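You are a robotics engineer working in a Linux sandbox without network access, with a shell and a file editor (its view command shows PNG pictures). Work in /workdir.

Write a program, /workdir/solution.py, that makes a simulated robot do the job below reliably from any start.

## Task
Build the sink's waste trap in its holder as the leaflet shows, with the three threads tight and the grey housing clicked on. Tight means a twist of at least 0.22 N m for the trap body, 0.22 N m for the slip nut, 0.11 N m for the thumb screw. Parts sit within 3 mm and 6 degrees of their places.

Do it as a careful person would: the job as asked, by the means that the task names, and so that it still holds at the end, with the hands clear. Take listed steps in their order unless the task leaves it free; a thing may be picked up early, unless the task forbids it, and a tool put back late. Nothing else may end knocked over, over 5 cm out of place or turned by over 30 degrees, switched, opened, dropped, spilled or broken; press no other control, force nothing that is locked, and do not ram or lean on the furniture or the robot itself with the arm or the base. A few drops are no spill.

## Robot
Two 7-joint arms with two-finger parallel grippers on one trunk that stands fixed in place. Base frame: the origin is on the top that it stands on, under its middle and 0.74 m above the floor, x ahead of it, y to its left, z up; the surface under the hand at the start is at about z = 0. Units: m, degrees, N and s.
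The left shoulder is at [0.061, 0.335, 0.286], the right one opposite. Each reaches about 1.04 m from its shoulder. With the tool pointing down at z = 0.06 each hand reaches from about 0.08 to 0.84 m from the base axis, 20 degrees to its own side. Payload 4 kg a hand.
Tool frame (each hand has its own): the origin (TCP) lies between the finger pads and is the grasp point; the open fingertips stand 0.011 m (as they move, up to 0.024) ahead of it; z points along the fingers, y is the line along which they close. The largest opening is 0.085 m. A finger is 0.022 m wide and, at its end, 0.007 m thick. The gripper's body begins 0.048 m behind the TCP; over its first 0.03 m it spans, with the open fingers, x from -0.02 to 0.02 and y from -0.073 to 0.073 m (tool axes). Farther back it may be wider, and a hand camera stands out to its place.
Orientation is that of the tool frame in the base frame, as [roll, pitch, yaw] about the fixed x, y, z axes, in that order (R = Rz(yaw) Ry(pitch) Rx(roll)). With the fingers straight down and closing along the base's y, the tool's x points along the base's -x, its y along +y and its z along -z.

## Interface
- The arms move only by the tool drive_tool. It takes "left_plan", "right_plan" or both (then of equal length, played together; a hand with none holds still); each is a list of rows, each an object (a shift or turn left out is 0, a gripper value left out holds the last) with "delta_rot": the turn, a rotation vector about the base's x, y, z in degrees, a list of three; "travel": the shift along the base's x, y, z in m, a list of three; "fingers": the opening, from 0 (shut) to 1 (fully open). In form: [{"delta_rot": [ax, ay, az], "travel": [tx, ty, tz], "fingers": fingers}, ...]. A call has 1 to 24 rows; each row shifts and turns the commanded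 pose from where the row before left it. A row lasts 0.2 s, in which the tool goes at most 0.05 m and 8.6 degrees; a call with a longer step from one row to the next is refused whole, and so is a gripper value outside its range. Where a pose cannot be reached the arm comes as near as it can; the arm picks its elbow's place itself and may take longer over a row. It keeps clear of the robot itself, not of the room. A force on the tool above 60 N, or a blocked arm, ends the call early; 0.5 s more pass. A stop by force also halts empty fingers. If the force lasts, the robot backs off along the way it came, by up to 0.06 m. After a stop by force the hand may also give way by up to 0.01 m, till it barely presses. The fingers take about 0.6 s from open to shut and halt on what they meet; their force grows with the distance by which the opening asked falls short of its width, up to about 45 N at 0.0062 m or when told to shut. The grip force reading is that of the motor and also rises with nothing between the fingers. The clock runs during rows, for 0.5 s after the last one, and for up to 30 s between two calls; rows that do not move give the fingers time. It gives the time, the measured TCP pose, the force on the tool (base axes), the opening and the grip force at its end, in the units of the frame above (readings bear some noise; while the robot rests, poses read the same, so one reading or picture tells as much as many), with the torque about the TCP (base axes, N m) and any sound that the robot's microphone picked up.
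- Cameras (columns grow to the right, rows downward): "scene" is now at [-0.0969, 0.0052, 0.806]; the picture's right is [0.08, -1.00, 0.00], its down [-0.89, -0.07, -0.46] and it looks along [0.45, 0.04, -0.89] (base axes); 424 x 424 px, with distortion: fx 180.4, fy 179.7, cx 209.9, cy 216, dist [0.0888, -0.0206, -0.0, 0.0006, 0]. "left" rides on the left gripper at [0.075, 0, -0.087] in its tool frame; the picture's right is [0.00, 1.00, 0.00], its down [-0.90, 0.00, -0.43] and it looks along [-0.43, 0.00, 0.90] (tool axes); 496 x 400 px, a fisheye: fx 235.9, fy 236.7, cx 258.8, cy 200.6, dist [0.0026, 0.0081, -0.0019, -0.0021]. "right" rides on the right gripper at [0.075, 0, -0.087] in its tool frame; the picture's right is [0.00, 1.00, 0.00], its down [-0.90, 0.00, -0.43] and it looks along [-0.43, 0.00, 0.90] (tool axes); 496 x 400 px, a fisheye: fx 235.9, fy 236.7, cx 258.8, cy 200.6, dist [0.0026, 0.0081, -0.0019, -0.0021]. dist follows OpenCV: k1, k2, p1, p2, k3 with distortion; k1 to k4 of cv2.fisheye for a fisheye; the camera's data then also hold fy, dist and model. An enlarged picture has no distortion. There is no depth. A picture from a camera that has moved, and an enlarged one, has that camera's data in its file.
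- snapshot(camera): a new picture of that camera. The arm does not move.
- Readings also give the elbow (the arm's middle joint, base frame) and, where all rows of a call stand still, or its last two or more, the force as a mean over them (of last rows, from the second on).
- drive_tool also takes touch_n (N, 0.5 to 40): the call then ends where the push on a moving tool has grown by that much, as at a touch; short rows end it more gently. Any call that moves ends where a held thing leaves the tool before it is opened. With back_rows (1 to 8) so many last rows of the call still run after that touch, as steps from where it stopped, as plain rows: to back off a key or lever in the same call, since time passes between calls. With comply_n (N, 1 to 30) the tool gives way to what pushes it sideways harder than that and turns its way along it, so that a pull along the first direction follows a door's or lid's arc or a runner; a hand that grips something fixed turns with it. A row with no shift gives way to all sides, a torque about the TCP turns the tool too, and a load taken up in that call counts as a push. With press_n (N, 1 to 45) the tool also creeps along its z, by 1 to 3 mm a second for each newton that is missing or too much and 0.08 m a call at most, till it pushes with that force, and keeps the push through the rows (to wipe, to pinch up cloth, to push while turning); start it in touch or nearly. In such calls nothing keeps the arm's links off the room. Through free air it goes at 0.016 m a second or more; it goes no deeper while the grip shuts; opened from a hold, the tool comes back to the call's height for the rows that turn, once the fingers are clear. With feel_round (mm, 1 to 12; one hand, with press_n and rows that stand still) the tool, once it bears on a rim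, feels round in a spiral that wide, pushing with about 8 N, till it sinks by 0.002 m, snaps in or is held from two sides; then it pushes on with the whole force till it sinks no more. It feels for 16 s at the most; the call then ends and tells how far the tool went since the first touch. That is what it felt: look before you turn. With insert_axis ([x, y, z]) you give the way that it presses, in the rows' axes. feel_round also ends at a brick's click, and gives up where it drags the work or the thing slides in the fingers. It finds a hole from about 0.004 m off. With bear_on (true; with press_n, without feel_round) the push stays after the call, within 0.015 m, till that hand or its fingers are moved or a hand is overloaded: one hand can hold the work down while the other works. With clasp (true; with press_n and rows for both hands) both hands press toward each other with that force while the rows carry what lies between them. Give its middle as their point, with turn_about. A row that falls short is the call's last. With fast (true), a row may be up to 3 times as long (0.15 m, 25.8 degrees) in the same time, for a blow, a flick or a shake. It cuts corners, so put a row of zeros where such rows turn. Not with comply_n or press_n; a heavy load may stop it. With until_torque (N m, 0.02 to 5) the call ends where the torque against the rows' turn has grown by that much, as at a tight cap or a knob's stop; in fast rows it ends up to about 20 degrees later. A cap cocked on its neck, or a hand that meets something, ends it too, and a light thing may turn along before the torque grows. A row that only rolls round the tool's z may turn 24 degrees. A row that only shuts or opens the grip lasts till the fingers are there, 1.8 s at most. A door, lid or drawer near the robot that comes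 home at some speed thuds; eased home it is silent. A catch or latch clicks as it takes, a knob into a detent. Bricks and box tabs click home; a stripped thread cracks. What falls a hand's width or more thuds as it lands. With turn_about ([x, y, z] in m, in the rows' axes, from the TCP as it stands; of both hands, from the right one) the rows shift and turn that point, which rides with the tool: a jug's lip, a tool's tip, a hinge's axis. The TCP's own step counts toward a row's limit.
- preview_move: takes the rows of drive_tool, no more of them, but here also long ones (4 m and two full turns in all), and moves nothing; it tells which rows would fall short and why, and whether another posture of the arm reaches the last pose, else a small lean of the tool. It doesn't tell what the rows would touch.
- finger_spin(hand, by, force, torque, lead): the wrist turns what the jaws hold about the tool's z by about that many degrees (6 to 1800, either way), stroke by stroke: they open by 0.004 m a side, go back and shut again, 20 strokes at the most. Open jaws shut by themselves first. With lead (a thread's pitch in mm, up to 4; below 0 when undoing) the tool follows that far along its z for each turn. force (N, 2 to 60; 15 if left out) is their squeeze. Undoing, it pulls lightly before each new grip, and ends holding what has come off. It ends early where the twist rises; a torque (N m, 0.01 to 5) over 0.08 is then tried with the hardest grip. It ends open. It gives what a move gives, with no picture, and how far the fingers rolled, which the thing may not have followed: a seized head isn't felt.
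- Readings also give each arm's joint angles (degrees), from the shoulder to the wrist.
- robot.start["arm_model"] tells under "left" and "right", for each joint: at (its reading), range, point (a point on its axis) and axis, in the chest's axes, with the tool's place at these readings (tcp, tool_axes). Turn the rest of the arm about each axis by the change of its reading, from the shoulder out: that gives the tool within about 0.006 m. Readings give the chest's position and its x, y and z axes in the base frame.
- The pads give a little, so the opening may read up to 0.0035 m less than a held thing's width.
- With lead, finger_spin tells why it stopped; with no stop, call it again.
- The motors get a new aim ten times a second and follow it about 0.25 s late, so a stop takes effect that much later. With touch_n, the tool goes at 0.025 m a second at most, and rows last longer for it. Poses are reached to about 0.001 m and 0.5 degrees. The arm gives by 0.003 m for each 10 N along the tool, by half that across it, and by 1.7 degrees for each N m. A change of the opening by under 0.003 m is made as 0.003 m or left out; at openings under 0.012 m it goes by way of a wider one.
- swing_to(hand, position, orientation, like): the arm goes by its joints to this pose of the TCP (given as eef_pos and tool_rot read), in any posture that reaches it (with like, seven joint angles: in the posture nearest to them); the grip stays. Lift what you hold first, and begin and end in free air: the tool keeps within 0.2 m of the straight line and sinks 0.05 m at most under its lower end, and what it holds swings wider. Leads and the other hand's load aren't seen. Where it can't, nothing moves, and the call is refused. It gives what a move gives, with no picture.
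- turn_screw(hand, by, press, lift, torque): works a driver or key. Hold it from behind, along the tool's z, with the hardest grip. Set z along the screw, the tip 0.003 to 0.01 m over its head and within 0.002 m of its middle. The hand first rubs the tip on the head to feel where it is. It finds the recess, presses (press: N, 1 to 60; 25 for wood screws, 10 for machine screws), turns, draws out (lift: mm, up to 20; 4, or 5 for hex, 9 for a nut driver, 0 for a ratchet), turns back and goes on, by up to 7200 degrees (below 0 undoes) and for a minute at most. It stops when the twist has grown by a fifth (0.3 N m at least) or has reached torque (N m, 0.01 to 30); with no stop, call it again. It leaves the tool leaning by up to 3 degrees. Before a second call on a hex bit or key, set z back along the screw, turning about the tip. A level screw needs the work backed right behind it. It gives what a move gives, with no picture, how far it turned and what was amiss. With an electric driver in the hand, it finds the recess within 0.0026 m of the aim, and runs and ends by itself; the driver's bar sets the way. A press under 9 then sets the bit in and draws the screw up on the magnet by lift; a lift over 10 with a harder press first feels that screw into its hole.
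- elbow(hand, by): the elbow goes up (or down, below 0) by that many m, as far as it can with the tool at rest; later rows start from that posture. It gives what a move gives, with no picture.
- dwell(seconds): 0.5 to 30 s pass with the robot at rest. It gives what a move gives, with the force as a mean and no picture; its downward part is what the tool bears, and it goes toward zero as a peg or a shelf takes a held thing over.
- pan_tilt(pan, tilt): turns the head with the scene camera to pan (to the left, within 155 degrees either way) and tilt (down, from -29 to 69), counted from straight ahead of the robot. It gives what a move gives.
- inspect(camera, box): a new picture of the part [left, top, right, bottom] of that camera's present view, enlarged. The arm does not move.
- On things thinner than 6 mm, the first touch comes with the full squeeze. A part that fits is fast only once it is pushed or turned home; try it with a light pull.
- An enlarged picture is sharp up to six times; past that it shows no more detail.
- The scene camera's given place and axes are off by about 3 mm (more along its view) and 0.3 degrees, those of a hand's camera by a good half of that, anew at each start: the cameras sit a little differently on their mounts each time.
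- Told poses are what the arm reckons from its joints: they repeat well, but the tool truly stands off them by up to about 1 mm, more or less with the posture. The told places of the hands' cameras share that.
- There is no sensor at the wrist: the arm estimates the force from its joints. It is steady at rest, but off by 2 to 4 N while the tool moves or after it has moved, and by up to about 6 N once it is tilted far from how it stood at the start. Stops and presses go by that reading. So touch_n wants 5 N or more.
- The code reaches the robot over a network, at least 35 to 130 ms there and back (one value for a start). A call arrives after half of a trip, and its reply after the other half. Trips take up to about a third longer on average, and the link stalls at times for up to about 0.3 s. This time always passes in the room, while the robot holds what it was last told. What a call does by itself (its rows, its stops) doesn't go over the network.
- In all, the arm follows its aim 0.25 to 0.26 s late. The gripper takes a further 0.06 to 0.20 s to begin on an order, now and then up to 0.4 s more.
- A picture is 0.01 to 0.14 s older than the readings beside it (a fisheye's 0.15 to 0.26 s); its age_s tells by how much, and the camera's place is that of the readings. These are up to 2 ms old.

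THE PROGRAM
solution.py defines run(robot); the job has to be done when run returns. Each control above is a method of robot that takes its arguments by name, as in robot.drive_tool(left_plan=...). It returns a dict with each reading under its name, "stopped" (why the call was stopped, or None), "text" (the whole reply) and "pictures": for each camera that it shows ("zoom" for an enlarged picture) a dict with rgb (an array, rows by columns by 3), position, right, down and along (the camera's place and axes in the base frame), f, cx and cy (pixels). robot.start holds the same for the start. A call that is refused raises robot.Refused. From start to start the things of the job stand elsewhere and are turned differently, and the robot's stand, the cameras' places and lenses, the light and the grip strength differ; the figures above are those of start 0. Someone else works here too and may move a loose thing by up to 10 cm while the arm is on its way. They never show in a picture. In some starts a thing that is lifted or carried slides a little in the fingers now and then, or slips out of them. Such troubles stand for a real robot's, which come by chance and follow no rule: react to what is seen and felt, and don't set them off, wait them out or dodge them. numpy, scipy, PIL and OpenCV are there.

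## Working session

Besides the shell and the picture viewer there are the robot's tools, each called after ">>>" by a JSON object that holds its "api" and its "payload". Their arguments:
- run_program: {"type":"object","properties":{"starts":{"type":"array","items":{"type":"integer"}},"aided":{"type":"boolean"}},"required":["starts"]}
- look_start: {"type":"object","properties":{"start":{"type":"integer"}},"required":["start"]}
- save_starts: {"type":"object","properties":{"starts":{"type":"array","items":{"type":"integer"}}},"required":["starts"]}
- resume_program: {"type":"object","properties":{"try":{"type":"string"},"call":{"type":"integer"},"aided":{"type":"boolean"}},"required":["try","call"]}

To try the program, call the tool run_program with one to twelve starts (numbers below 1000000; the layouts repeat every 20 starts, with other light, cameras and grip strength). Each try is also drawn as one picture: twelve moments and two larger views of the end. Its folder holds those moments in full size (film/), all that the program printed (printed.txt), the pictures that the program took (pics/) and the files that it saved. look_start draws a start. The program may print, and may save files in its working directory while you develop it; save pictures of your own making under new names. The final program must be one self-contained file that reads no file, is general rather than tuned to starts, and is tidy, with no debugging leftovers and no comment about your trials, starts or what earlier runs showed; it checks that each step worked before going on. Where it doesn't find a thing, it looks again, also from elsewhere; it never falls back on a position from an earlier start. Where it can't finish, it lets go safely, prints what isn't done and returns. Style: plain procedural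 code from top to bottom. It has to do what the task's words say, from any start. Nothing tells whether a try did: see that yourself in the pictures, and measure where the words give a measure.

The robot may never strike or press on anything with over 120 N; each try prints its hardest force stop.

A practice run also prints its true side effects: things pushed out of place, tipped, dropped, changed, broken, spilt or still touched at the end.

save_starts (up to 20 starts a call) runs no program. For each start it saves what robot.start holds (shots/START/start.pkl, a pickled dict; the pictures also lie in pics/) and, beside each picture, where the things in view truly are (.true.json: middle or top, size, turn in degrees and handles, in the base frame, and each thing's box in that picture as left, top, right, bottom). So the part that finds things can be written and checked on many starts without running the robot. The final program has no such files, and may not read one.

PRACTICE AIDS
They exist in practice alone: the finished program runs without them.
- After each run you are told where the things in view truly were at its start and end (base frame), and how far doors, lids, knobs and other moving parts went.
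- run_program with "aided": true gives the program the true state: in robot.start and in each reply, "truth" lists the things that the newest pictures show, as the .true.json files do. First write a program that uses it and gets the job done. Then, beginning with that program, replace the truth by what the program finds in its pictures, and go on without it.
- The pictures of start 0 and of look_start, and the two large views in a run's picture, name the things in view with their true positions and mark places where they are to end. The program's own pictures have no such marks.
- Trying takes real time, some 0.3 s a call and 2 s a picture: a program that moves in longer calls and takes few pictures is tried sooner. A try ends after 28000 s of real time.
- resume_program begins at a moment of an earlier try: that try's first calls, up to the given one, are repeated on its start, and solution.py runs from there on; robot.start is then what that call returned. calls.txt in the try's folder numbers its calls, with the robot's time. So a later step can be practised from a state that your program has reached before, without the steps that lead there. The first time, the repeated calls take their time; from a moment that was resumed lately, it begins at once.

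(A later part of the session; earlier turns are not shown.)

View /tmp/m.png

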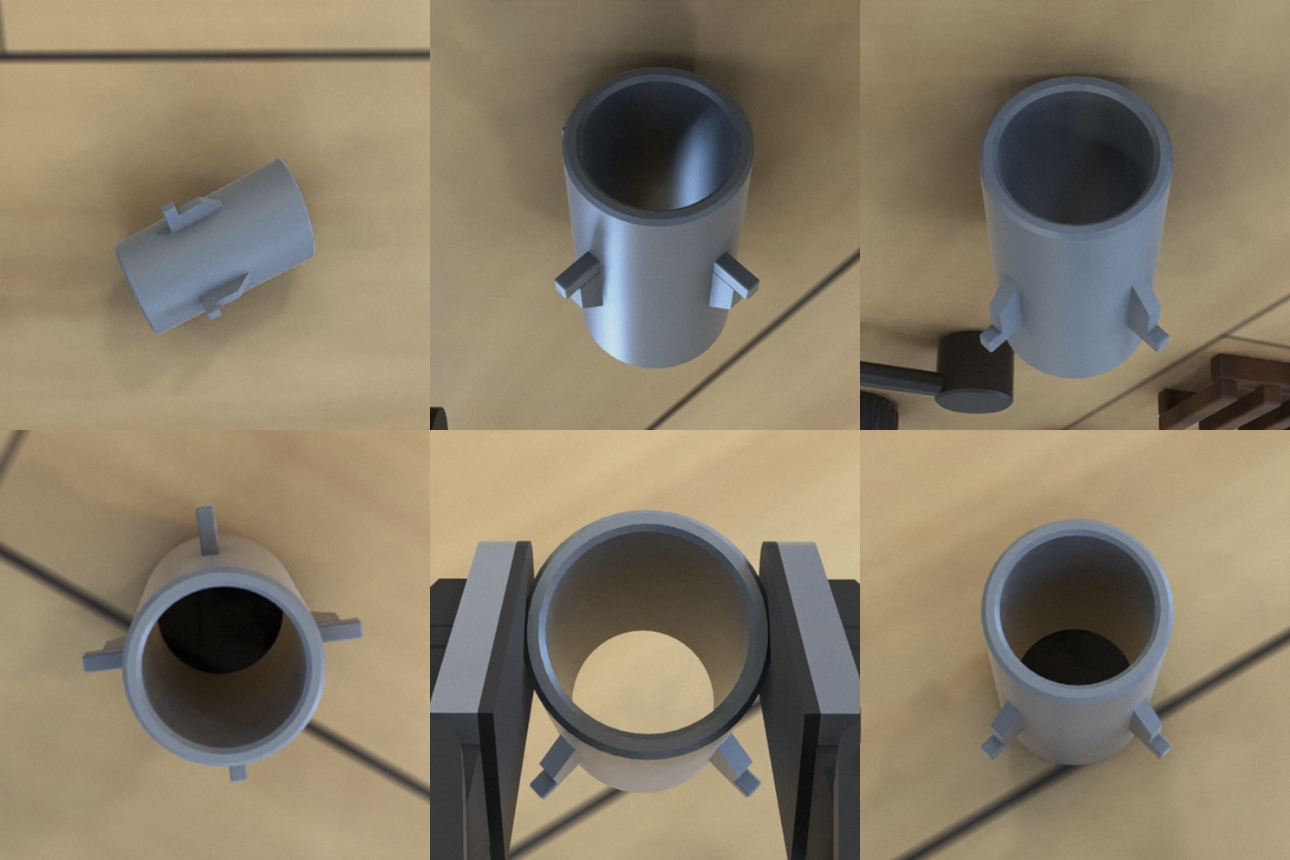

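```bash
cd /workdir/dev; wc -l p*.py log.py; cat build.sh; cat p1.py p2.py
```

```text
   317 p1.py
   264 p2.py
   126 p3.py
   347 p4.py
   360 p5.py
   367 p6.py
   343 p7.py
   135 log.py
  2259 total
#!/bin/bash
# build.sh [extra files...]
cd /workdir/dev; cat p[0-9].py "$@" > ../solution.py; cat p[0-9].py dbg.py > core.py; python3 -m py_compile ../solution.py
"""Builds the waste trap in its holder, in the order of the leaflet.

Every part is a solid of revolution whose edges are fitted to the pictures: first in the
head camera, then from straight above in a hand camera, and again while it is held.
Lengths are in m and angles in degrees; the parts' profiles are in mm.
"""
import warnings
from contextlib import suppress

import cv2
import numpy as np
from scipy import ndimage
from scipy.spatial.transform import Rotation

HANDS = ('left', 'right')
SIDE = {'left': 1, 'right': -1}
X, Y, Z = np.eye(3)
MM = 0.001

job = {}
warnings.filterwarnings('ignore', message='Gimbal lock')


class Setback(Exception):
    """A move or a step did not come off."""


# ---------------------------------------------------------------- poses

def turn(axis, degrees=1.0):
    return Rotation.from_rotvec(np.asarray(axis, float) * degrees, degrees=True).as_matrix()


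def unit(v):
    return v / (np.linalg.norm(v, axis=-1, keepdims=True) + 1e-12)


def norm(v):
    return float(np.linalg.norm(v))


def wrap(angle, period=360.0):
    return (angle + period / 2) % period - period / 2


def heading(v):
    return float(np.degrees(np.arctan2(v[1], v[0])))


def angle_between(a, b):
    return float(np.degrees(np.arccos(np.clip(unit(a) @ unit(b), -1, 1))))


def frame(position=(0, 0, 0), axes=np.eye(3)):
    pose = np.eye(4)
    pose[:3, :3], pose[:3, 3] = axes, position
    return pose


def apply(pose, points):
    return np.asarray(points) @ pose[:3, :3].T + pose[:3, 3]


def shifted(pose, shift):
    return frame(pose[:3, 3] + shift, pose[:3, :3])


def inverse(pose):
    return frame(-pose[:3, :3].T @ pose[:3, 3], pose[:3, :3].T)


def aligning(a, b):
    """The smallest turn that takes direction a to direction b."""
    return turn(unit(np.cross(a, b)), angle_between(a, b))


def downward(yaw, pitch=0.0):
    """Tool axes with the fingers down, leaning by pitch to the camera's side."""
    return turn(Z, yaw) @ turn(Y, -pitch) @ np.diag([-1.0, 1.0, -1.0])


# ---------------------------------------------------------------- the robot's body

UPPER_ARM, FOREARM, WRIST = 0.4208, 0.3143, 0.3096
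JOINT_LIMITS = np.array([168, 120, 168, 143, 168, 112, 166])
CAMERA_MOUNT = np.array([0.075, 0.0, -0.087])


def shoulder(hand):
    return np.array([0.06, 0.33 * SIDE[hand], 0.2857])


def joint_signs(hand):
    s = SIDE[hand]
    return np.array([-s, 1, s, 1, s, 1, s])


def about_z(degrees):
    c, s = np.cos(np.radians(degrees)), np.sin(np.radians(degrees))
    return np.array([[c, -s, 0], [s, c, 0], [0, 0, 1]])


def about_y(degrees):
    c, s = np.cos(np.radians(degrees)), np.sin(np.radians(degrees))
    return np.array([[c, 0, s], [0, 1, 0], [-s, 0, c]])


def forward(hand, joints):
    """Elbow, wrist and tool pose at these joint angles."""
    a = joints * joint_signs(hand)
    upper = about_z(a[0]) @ about_y(a[1]) @ about_z(a[2])
    lower = upper @ about_y(a[3])
    axes = lower @ about_z(a[4]) @ about_y(a[5]) @ about_z(a[6] + 180)
    elbow = shoulder(hand) + UPPER_ARM * upper[:, 2]
    wrist = elbow + FOREARM * lower[:, 2]
    return elbow, wrist, frame(wrist + WRIST * axes[:, 2], axes)


def ball_joint(axes):
    """Both sets of z-y-z angles that give these axes."""
    first = heading(axes[:, 2])
    bend = angle_between(axes[:, 2], Z)
    last = heading((about_y(-bend) @ about_z(-first) @ axes)[:, 0])
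    return np.array([first, bend, last]), wrap(np.array([first + 180, -bend, last + 180]))


def solve_arm(hand, pose, swivel=0.0, near=None):
    """Joint angles for a tool pose, the elbow swivelled from straight up; None if out of reach."""
    reach = pose[:3, 3] - WRIST * pose[:3, 2] - shoulder(hand)
    cosine = (reach @ reach - UPPER_ARM ** 2 - FOREARM ** 2) / (2 * UPPER_ARM * FOREARM)
    if not -1 < cosine < 0.96:
        return None
    bend = np.degrees(np.arccos(cosine))
    lead = heading([UPPER_ARM + FOREARM * cosine, FOREARM * np.sqrt(1 - cosine ** 2)])
    upper = about_z(heading(reach)) @ about_y(angle_between(reach, Z) - lead)
    if swivel:
        upper = turn(unit(reach), swivel) @ upper
    rest = (upper @ about_y(bend)).T @ pose[:3, :3] @ about_z(180)
    near = np.zeros(7) if near is None else near
    options = [np.r_[a, bend, ball_joint(rest)[0]] * joint_signs(hand) for a in ball_joint(upper)]
    options = [q for q in options if (np.abs(q) < JOINT_LIMITS).all()]
    weights = np.array([0.5, 1, 2, 1, 2, 1, 0.5])
    return min(options, key=lambda q: weights @ np.abs(q - near), default=None)


def tip_reach(width):
    """How far the fingertips stand ahead of the TCP at this opening."""
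    return 0.011 + 0.93 * (np.sqrt(0.05715 ** 2 - (width / 2 - 0.005) ** 2) - 0.043)


def gripper_balls(width):
    """The gripper with its cameras as balls (x, y, z, radius) in the tool's frame."""
    tip, half = tip_reach(width), width / 2
    balls = [(0, 0, -z, 0.039) for z in (0.125, 0.15, 0.175)]
    balls += [(0, y, -z, 0.021) for y in (-0.02, 0, 0.02) for z in (0.071, 0.09)]
    balls += [(0.082, 0, -0.099, 0.019), (0.055, 0, -0.112, 0.010)]
    balls += [(-0.040, y, -z, 0.016) for y in (-0.007, 0.007) for z in (0.094, 0.11)]
    balls += [(0.062, y, -0.15, 0.021) for y in (-0.028, 0, 0.028)]
    for s in (-1, 1):
        for x in (-0.0075, 0, 0.0075):
            balls += [(x, s * (half + 0.004), tip - 0.004, 0.004)]
        for x in (-0.0045, 0.0045):
            balls += [(x, s * (half + 0.007), tip - z, 0.007) for z in (0.013, 0.023, 0.033)]
        knuckle = np.array([0, s * (half + 0.021), tip - 0.052, 0.013])
        hinge = np.array([0, s * 0.058, -0.068 - 0.2 * width, 0.013])
        balls += [knuckle + (hinge - knuckle) * k for k in (0, 0.33, 0.67, 1)]
        balls += [(0, s * (half + 0.006), tip - 0.048, 0.010)]
    return np.array(balls, float)


def placed(pose, balls):
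    return np.c_[apply(pose, balls[:, :3]), balls[:, 3]]


def rod(a, b, radius):
    count = int(norm(np.subtract(b, a)) / (0.7 * radius)) + 2
    return np.c_[np.linspace(a, b, count), np.full(count, radius)]


def arm_balls(hand, joints):
    elbow, wrist, tool = forward(hand, joints)
    start = shoulder(hand) + 0.3 * (elbow - shoulder(hand))
    return np.vstack([rod(start, elbow, 0.062), rod(elbow, wrist, 0.055),
                      rod(wrist, apply(tool, [0, 0, -0.2]), 0.045)])


def fixed_posts():
    """The arms' bases and the head's pole as upright cylinders (x, y, radius, bottom, top)."""
    posts = [(0.06, y, 0.048, 0, 0.34) for y in (0.33, -0.33)]
    posts += [(0, 0, 0.052, 0, 0.046), (0, 0, 0.04, 0, 0.15)]
    posts += [(0.061, y, 0.015, 0.089, 0.108) for y in (-0.016, 0, 0.016)]
    posts += [(x, 0, 0.031, 0.089, 0.108) for x in (0.04, -0.05, -0.09)]
    posts += [(0.025 - 0.2 * z, 0, 0.036, z - 0.05, z + 0.05) for z in np.arange(0.16, 0.7, 0.1)]
    return np.array(posts + [(-0.11, 0, 0.07, 0.7, 0.92)])


def gap_to_posts(balls, posts):
    low, high = balls[:, :3].min(0) - 0.1, balls[:, :3].max(0) + 0.1
    reach = posts[:, 2:3]
    posts = posts[((posts[:, :2] + reach > low[:2]) & (posts[:, :2] - reach < high[:2])).all(1) & (posts[:, 4] > low[2])]
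    if not len(posts):
        return 0.04
    side = np.hypot(balls[:, :1] - posts[:, 0], balls[:, 1:2] - posts[:, 1]) - posts[:, 2]
    over = np.maximum(balls[:, 2:3] - posts[:, 4], posts[:, 3] - balls[:, 2:3])
    apart = np.hypot(np.maximum(side, 0), np.maximum(over, 0)) + np.minimum(np.maximum(side, over), 0)
    return float((apart - balls[:, 3:4]).min())


def gap_to_balls(a, b):
    return float((np.linalg.norm(a[:, None, :3] - b[:, :3], axis=2) - a[:, 3:4] - b[:, 3]).min())


def other(hand):
    return HANDS[hand == 'left']


def body_balls(hand):
    """One arm with its gripper as it stands."""
    return np.vstack([arm_balls(hand, joints_of(hand)),
                      placed(tool_of(hand), gripper_balls(width_of(hand)))])


def arm_gap(hand, joints, tool_balls, posts, idle):
    """The room that a posture leaves to the things, the table, the idle arm and its own upper arm."""
    arm = arm_balls(hand, joints)
    elbow, _, tool = forward(hand, joints)
    ends = placed(tool, tool_balls)
    own = SIDE[hand] * posts[:, 1] == 0.33
    bulky = np.vstack([arm, ends[tool_balls[:, 2] < -0.06]])
    return min(gap_to_posts(ends, posts), gap_to_posts(arm, posts[~own]) - 0.005,
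               gap_to_posts(arm[len(arm) // 2:], posts[own]) - 0.005,
               gap_to_balls(bulky, idle) - 0.02, (bulky[:, 2] - bulky[:, 3]).min(),
               gap_to_balls(ends, rod(shoulder(hand), elbow, 0.06)) - 0.005)


# ---------------------------------------------------------------- readings and moves

def act(name, **arguments):
    try:
        reply = getattr(job['robot'], name)(**arguments)
    except job['robot'].Refused as reason:
        raise Setback(f'{name} was refused: {reason}')
    job['now'] = {**job['now'], **reply}
    return reply


def tool_of(hand):
    now = job['now']
    axes = Rotation.from_euler('xyz', now[hand + '_tool_rot'], degrees=True).as_matrix()
    return frame(now[hand + '_eef_pos'], axes)


def joints_of(hand):
    return np.array(job['now'][hand + '_joint angles'], float)


def width_of(hand):
    return job['now'][hand + '_gripper_width']


def force_on(hand):
    return np.array(job['now'][hand + '_wrist_force'])


def drive(hand, rows, **options):
    return act('drive_tool', **{hand + '_plan': rows}, **options)


def move(hand, pose, step=0.03, rest=0, **options):
    """Goes to a pose in a straight line; gives the reason if it was stopped."""
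    now = tool_of(hand)
    shift = pose[:3, 3] - now[:3, 3]
    twist = Rotation.from_matrix(pose[:3, :3] @ now[:3, :3].T).as_rotvec(degrees=True)
    count = int(max(norm(shift) / step, norm(twist) / 7)) + 1
    rows = [{'travel': (shift / count).tolist(), 'delta_rot': (twist / count).tolist()}] * count
    rows += [{'travel': [0, 0, 0]}] * rest
    for first in range(0, len(rows), 24):
        stopped = drive(hand, rows[first:first + 24], **options)['stopped']
        if stopped:
            return stopped
    return None


def settle(hand, pose, within=0.35 * MM, step=0.02):
    """Goes to a pose in free air and corrects until the reading agrees."""
    free = force_on(hand)
    for _ in range(5):
        now = tool_of(hand)
        error = pose[:3, 3] - now[:3, 3]
        if norm(error * [1, 1, 0.5]) < within and norm(pose[:3, :3] - now[:3, :3]) < 0.01:
            return
        aim = shifted(pose, -0.3 * error) if norm(error) < 1.5 * MM else pose
        stopped = move(hand, aim, step, rest=3)
        if stopped:
            raise Setback(f'the hand was stopped: {stopped}')
        if norm(force_on(hand) - free) > 7 and norm(force_on(hand)) > norm(free):
            break
    if norm(pose[:3, 3] - tool_of(hand)[:3, 3]) > 3 * MM:
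        raise Setback('the hand did not get to its place')


def set_fingers(hand, width):
    drive(hand, [{'fingers': float(np.clip(width / 0.085, 0, 1))}])


def swing(hand, joints, pose=None):
    """Goes to a posture by the joints; gives whether the robot took the order."""
    pose = forward(hand, joints)[2] if pose is None else pose
    angles = Rotation.from_matrix(pose[:3, :3]).as_euler('xyz', degrees=True)
    try:
        reply = act('swing_to', hand=hand, position=pose[:3, 3].tolist(),
                    orientation=angles.tolist(), like=joints.tolist())
    except Setback:
        return False
    if reply['stopped']:
        raise Setback(f"the arm was stopped: {reply['stopped']}")
    return True

# ---------------------------------------------------------------- pictures

def view_of(picture, camera):
    """A picture with its camera's pose, corrected by what is known of the mount."""
    told = frame(picture['position'], np.array([picture[k] for k in ('right', 'down', 'along')], float).T)
    told[:3, :3] = Rotation.from_matrix(told[:3, :3]).as_matrix()
    return {'told': told, 'pose': told @ job['mount'][camera], 'camera': camera,
            'f': np.array([picture['f'], picture.get('fy', picture['f'])], float),
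            'middle': np.array([picture['cx'], picture['cy']], float),
            'model': picture.get('model'), 'dist': picture.get('dist'),
            'rgb': np.asarray(picture['rgb'], np.float32)}


def project(view, points):
    local = (points - view['pose'][:3, 3]) @ view['pose'][:3, :3]
    flat, depth, k = local[..., :2], local[..., 2:], view['dist']
    if view['model'] == 'fisheye':
        spread = np.linalg.norm(flat, axis=-1, keepdims=True) + 1e-12
        a = np.arctan2(spread, depth)
        flat = flat / spread * a * (1 + k[0] * a ** 2 + k[1] * a ** 4 + k[2] * a ** 6 + k[3] * a ** 8)
    else:
        flat = flat / np.maximum(depth, 1e-3)
        if k is not None:
            r2 = np.minimum((flat ** 2).sum(-1, keepdims=True), 3.0)
            flat = flat * (1 + k[0] * r2 + k[1] * r2 ** 2)
    return view['middle'] + view['f'] * flat


def in_picture(view, pixels, margin=2):
    height, width = view['rgb'].shape[:2]
    return ((pixels >= margin) & (pixels < (width - 1 - margin, height - 1 - margin))).all(-1)


def sample(image, pixels):
    flat = pixels.reshape(-1, 2).astype(np.float32)
    padded = np.resize(flat, (len(flat) // 1000 + 1, 1000, 2))
    values = cv2.remap(image, padded, None, cv2.INTER_LINEAR, borderMode=cv2.BORDER_REPLICATE)
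    return values.reshape(-1, *image.shape[2:])[:len(flat)].reshape(*pixels.shape[:-1], *image.shape[2:])


def pixels_per_mm(view, point):
    return view['f'][0] * MM / max(0.02, (point - view['pose'][:3, 3]) @ view['pose'][:3, 2])


def snapshot(camera):
    return view_of(act('snapshot', camera=camera)['pictures'][camera], camera)


def enlarge(camera, points, wide=None):
    """An enlarged picture that holds these points."""
    if wide is None:
        wide = job['lens'][camera]
        wide = dict(wide, pose=tool_of(camera) @ wide['on_tool'] @ job['mount'][camera])
    pixels = project(wide, np.asarray(points))
    size = np.array(wide['rgb'].shape[1::-1])
    half = min(max(np.ptp(pixels, axis=0).max() / 2, size[0] / 12), size.min() / 2 - 1)
    middle = np.clip((pixels.min(0) + pixels.max(0)) / 2, half, size - 1 - half)
    box = [int(round(v)) for v in (*(middle - half), *(middle + half))]
    return view_of(act('inspect', camera=camera, box=box)['pictures']['zoom'], camera)


def around(point, radius):
    return np.asarray(point) + radius * np.vstack([np.eye(3), -np.eye(3)])


# ---------------------------------------------------------------- edges of the parts

def solid(profile, faint=(), pose=np.eye(4)):
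    """A solid of revolution from its (radius, height) corners, counter-clockwise, in mm."""
    corners = np.array(profile, float)
    cells = np.zeros((int(corners[:, 1].max() * 5) + 4, int(corners[:, 0].max() * 5) + 4), np.uint8)
    cv2.fillPoly(cells, [np.round(corners * 5).astype(np.int32)], 1, offset=(0, 1))
    cells = cv2.erode(cells, cv2.getStructuringElement(cv2.MORPH_CROSS, (5, 5)))
    rims = [c * MM for i, c in enumerate(corners) if i not in faint and c[0] > 0]
    return {'corners': corners * MM, 'cells': cells.astype(bool), 'rims': rims, 'pose': pose}


def within_solid(body, points):
    column = (np.hypot(points[..., 0], points[..., 1]) * 5000 + 0.5).astype(int)
    row = (points[..., 2] * 5000 + 1.5).astype(int)
    rows, columns = body['cells'].shape
    return body['cells'][np.clip(row, 0, rows - 1), np.minimum(column, columns - 1)]


def ring_points(radius, height, count):
    a = np.arange(count) * 2 * np.pi / count
    return (np.c_[radius * np.cos(a), radius * np.sin(a), np.full(count, height)],
            np.c_[-np.sin(a), np.cos(a), np.zeros(count)])


def line_points(a, b, spacing):
    count = int(norm(b - a) / spacing) + 1
    share = (np.arange(count)[:, None] + 0.5) / count
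    return a + share * (b - a), np.tile(unit(b - a), (count, 1))


def solid_edges(body, eye, spacing):
    """Points and directions along a solid's rims and along its outline as seen from eye."""
    edges = [ring_points(r, z, int(2 * np.pi * r / spacing) + 6) for r, z in body['rims']]
    for (r0, z0), (r1, z1) in zip(body['corners'], np.roll(body['corners'], -1, 0)):
        if z1 - z0 < 2 * MM or min(r0, r1) == 0:
            continue
        cosine = (r0 + (r0 - r1) / (z1 - z0) * (z0 - eye[2])) / (norm(eye[:2]) + 1e-9)
        if abs(cosine) < 0.95:
            for side in (-1, 1):
                out = about_z(heading(eye) + side * np.degrees(np.arccos(cosine)))[:, 0]
                edges.append(line_points(r0 * out + z0 * Z, r1 * out + z1 * Z, spacing / 1.5))
    return edges


def finger_boxes(hand):
    """The fingers as boxes (pose, half sizes) that hide things from the cameras."""
    tool, half = tool_of(hand), width_of(hand) / 2
    tip = tip_reach(2 * half)
    boxes = [((0, s * (half + 0.007), tip - 0.022), (0.0112, 0.0072, 0.02)) for s in (-1, 1)]
    boxes += [((0, s * (half + 0.014), tip - 0.06), (0.014, 0.015, 0.018)) for s in (-1, 1)]
    boxes += [((0, 0, -0.07), (0.022, 0.05, 0.022))]
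    return [(tool @ frame(middle), np.array(size)) for middle, size in boxes]


def unhidden(points, eye, things, boxes):
    """Which points can be seen from eye past these (name, pose) things and boxes."""
    seen = np.ones(len(points), bool)
    steps = np.r_[0.6:6:0.6, 6:110:1.5] * MM
    rays = points[:, None] + unit(eye - points)[:, None] * steps[:, None]
    for name, pose in things:
        for body in SOLIDS[name]:
            seen &= ~within_solid(body, apply(inverse(pose @ body['pose']), rays)).any(1)
    for pose, size in boxes:
        start, end = apply(inverse(pose), points), apply(inverse(pose), eye)
        way = end - start + 1e-9
        near, far = (-size - start) / way, (size - start) / way
        enter, leave = np.minimum(near, far).max(1), np.maximum(near, far).min(1)
        seen &= ~((enter < leave) & (leave > 0) & (enter < 1))
    return seen


def visible_edges(view, name, pose, others=(), boxes=(), spacing=1.5 * MM):
    """The part's edges that the view shows, as points and directions in the part's frame."""
    eye = view['pose'][:3, 3]
    points, ways = [], []
    for body in SOLIDS[name]:
        for p, w in solid_edges(body, apply(inverse(pose @ body['pose']), eye), spacing):
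            points.append(apply(body['pose'], p))
            ways.append(w @ body['pose'][:3, :3].T)
    for a, b in STRAIGHT_EDGES.get(name, ()):
        p, w = line_points(a, b, spacing)
        points.append(p)
        ways.append(w)
    points, ways = np.vstack(points), np.vstack(ways)
    world = apply(pose, points)
    seen = in_picture(view, project(view, world))
    seen[seen] = unhidden(world[seen], eye, [(name, pose), *others], boxes)
    return points[seen], ways[seen]


def edge_normals(view, pose, points, ways):
    pixels = project(view, apply(pose, points))
    along = unit(project(view, apply(pose, points + 0.1 * MM * ways)) - pixels)
    return pixels, np.c_[-along[:, 1], along[:, 0]]


def gradients(view, blur):
    """Products of the picture's colour gradients, in units of their usual size."""
    blur = round(max(blur, 0.8) * 3) / 3
    if blur not in view:
        image = cv2.GaussianBlur(np.sqrt(view['rgb'] + 8), (0, 0), blur)
        gx, gy = cv2.Scharr(image, cv2.CV_32F, 1, 0), cv2.Scharr(image, cv2.CV_32F, 0, 1)
        products = np.dstack([(gx * gx).sum(2), (gx * gy).sum(2), (gy * gy).sum(2)])
        usual = np.percentile(products[::3, ::3, 0] + products[::3, ::3, 2], 40)
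        view[blur] = products / np.float32(usual + (0.35 / blur) ** 2)
    return view[blur]


def edge_strength(products, pixels, normals):
    """How much more the picture changes across the given edges than along them."""
    xx, xy, yy = np.moveaxis(sample(products, pixels), -1, 0)
    nx, ny = normals[..., 0], normals[..., 1]
    across = np.maximum(xx * nx * nx + 2 * xy * nx * ny + yy * ny * ny, 0)
    return np.maximum(np.sqrt(across) - 1.5 * np.sqrt(np.maximum(xx + yy - across, 0)), 0)


def best_shift(view, name, pose, shifts, blur, others=(), boxes=()):
    """The shifted pose whose edges match the picture best, and that match from 0 to 1."""
    points, ways = visible_edges(view, name, pose, others, boxes, 3 * MM)
    if len(points) < 12:
        return 0.0, pose
    normals = edge_normals(view, pose, points, ways)[1]
    products = gradients(view, blur * pixels_per_mm(view, pose[:3, 3]))
    pixels = project(view, apply(pose, points) + shifts[:, None])
    strength = edge_strength(products, pixels, normals) * in_picture(view, pixels)
    scores = (strength / (strength + 5)).mean(1)
    return float(scores.max()), shifted(pose, shifts[scores.argmax()])


def lattice(first, second, reach, step):
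    """Shifts along two directions, up to reach."""
    a, b = np.meshgrid(*[np.arange(-int(reach / step), int(reach / step) + 1) * step] * 2)
    inside = np.hypot(a, b) <= reach * 1.05
    return a[inside][:, None] * first + b[inside][:, None] * second


def edge_peaks(view, pixels, normals, span, scale):
    """Along each normal, the offsets in pixels at which the picture has an edge, with weights."""
    offsets = np.arange(-span, span + 0.1, 0.5)
    along = np.c_[normals[:, 1], -normals[:, 0]]
    products = gradients(view, 0.12 * scale)
    lines = pixels[:, None] + offsets[:, None] * normals[:, None]
    strength = np.mean([edge_strength(products, lines + s * scale * along[:, None], normals[:, None])
                        for s in (-0.4, 0, 0.4)], 0) * in_picture(view, lines)
    before, here, after = strength[:, :-2], strength[:, 1:-1], strength[:, 2:]
    peak = (here > before) & (here >= after) & (here > 1.2)
    exact = offsets[1:-1] + 0.25 * (after - before) / np.maximum(2 * here - before - after, 1e-6)
    weights = peak * here ** 2 / (here ** 2 + 25)
    best = np.argsort(-weights, axis=1)[:, :8]
    return np.take_along_axis(exact * peak, best, 1), np.take_along_axis(weights, best, 1)


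def nudged(pose, change, pivot):
    """A pose shifted by change[:3] and turned by change[3:] about pivot."""
    axes = turn(change[3:])
    return frame(pivot + axes @ (pose[:3, 3] - pivot) + change[:3], axes @ pose[:3, :3])


def solve_edges(rates, offsets, weights, widths, stiffness):
    """The change of the unknowns that lays the edges on the peaks, from wide to narrow."""
    change = np.zeros(rates.shape[1])
    for width in np.repeat(widths, 6, 0):
        miss = offsets - (rates @ change)[:, None]
        share = weights * np.exp(-0.5 * (miss / width[..., None]) ** 2)
        total = share.sum(1) + 1e-9
        trust = total / (total + 0.1) / width ** 2
        aim = (share * offsets).sum(1) / total
        change = np.linalg.solve(rates.T @ (rates * trust[:, None]) + stiffness, rates.T @ (trust * aim))
    return change, total / (total + 0.1)


def refine(view, name, pose, freedoms, others=(), boxes=(), slack=1.0):
    """Fits the pose to the edges along the given freedoms; gives the share that matched and the pose."""
    quality = 0.0
    for width in (slack, slack / 2.5, 0.25):
        points, ways = visible_edges(view, name, pose, others, boxes)
        if len(points) < 20:
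            return 0.0, pose
        pivot = apply(pose, points.mean(0) * Z)
        scale = pixels_per_mm(view, pivot)
        pixels, normals = edge_normals(view, pose, points, ways)
        rates = np.array([((project(view, apply(nudged(pose, 0.1 * f, pivot), points)) - pixels)
                           * normals).sum(1) * 10 for f in freedoms]).T
        offsets, weights = edge_peaks(view, pixels, normals, max(3.0, (2.5 * width + 0.5) * scale), scale)
        widths = np.maximum(np.geomspace(width, max(width / 2.5, 0.18), 4) * scale, 0.6)
        change, matched = solve_edges(rates, offsets, weights, widths, 0.5 * np.eye(len(freedoms)))
        pose, quality = nudged(pose, change @ np.array(freedoms), pivot), float(matched.mean())
    return quality, pose


def slides(*directions):
    return [np.r_[d * MM, 0, 0, 0] for d in directions]


def tilts(*axes):
    return [np.r_[0, 0, 0, a * 2.0] for a in axes]
```

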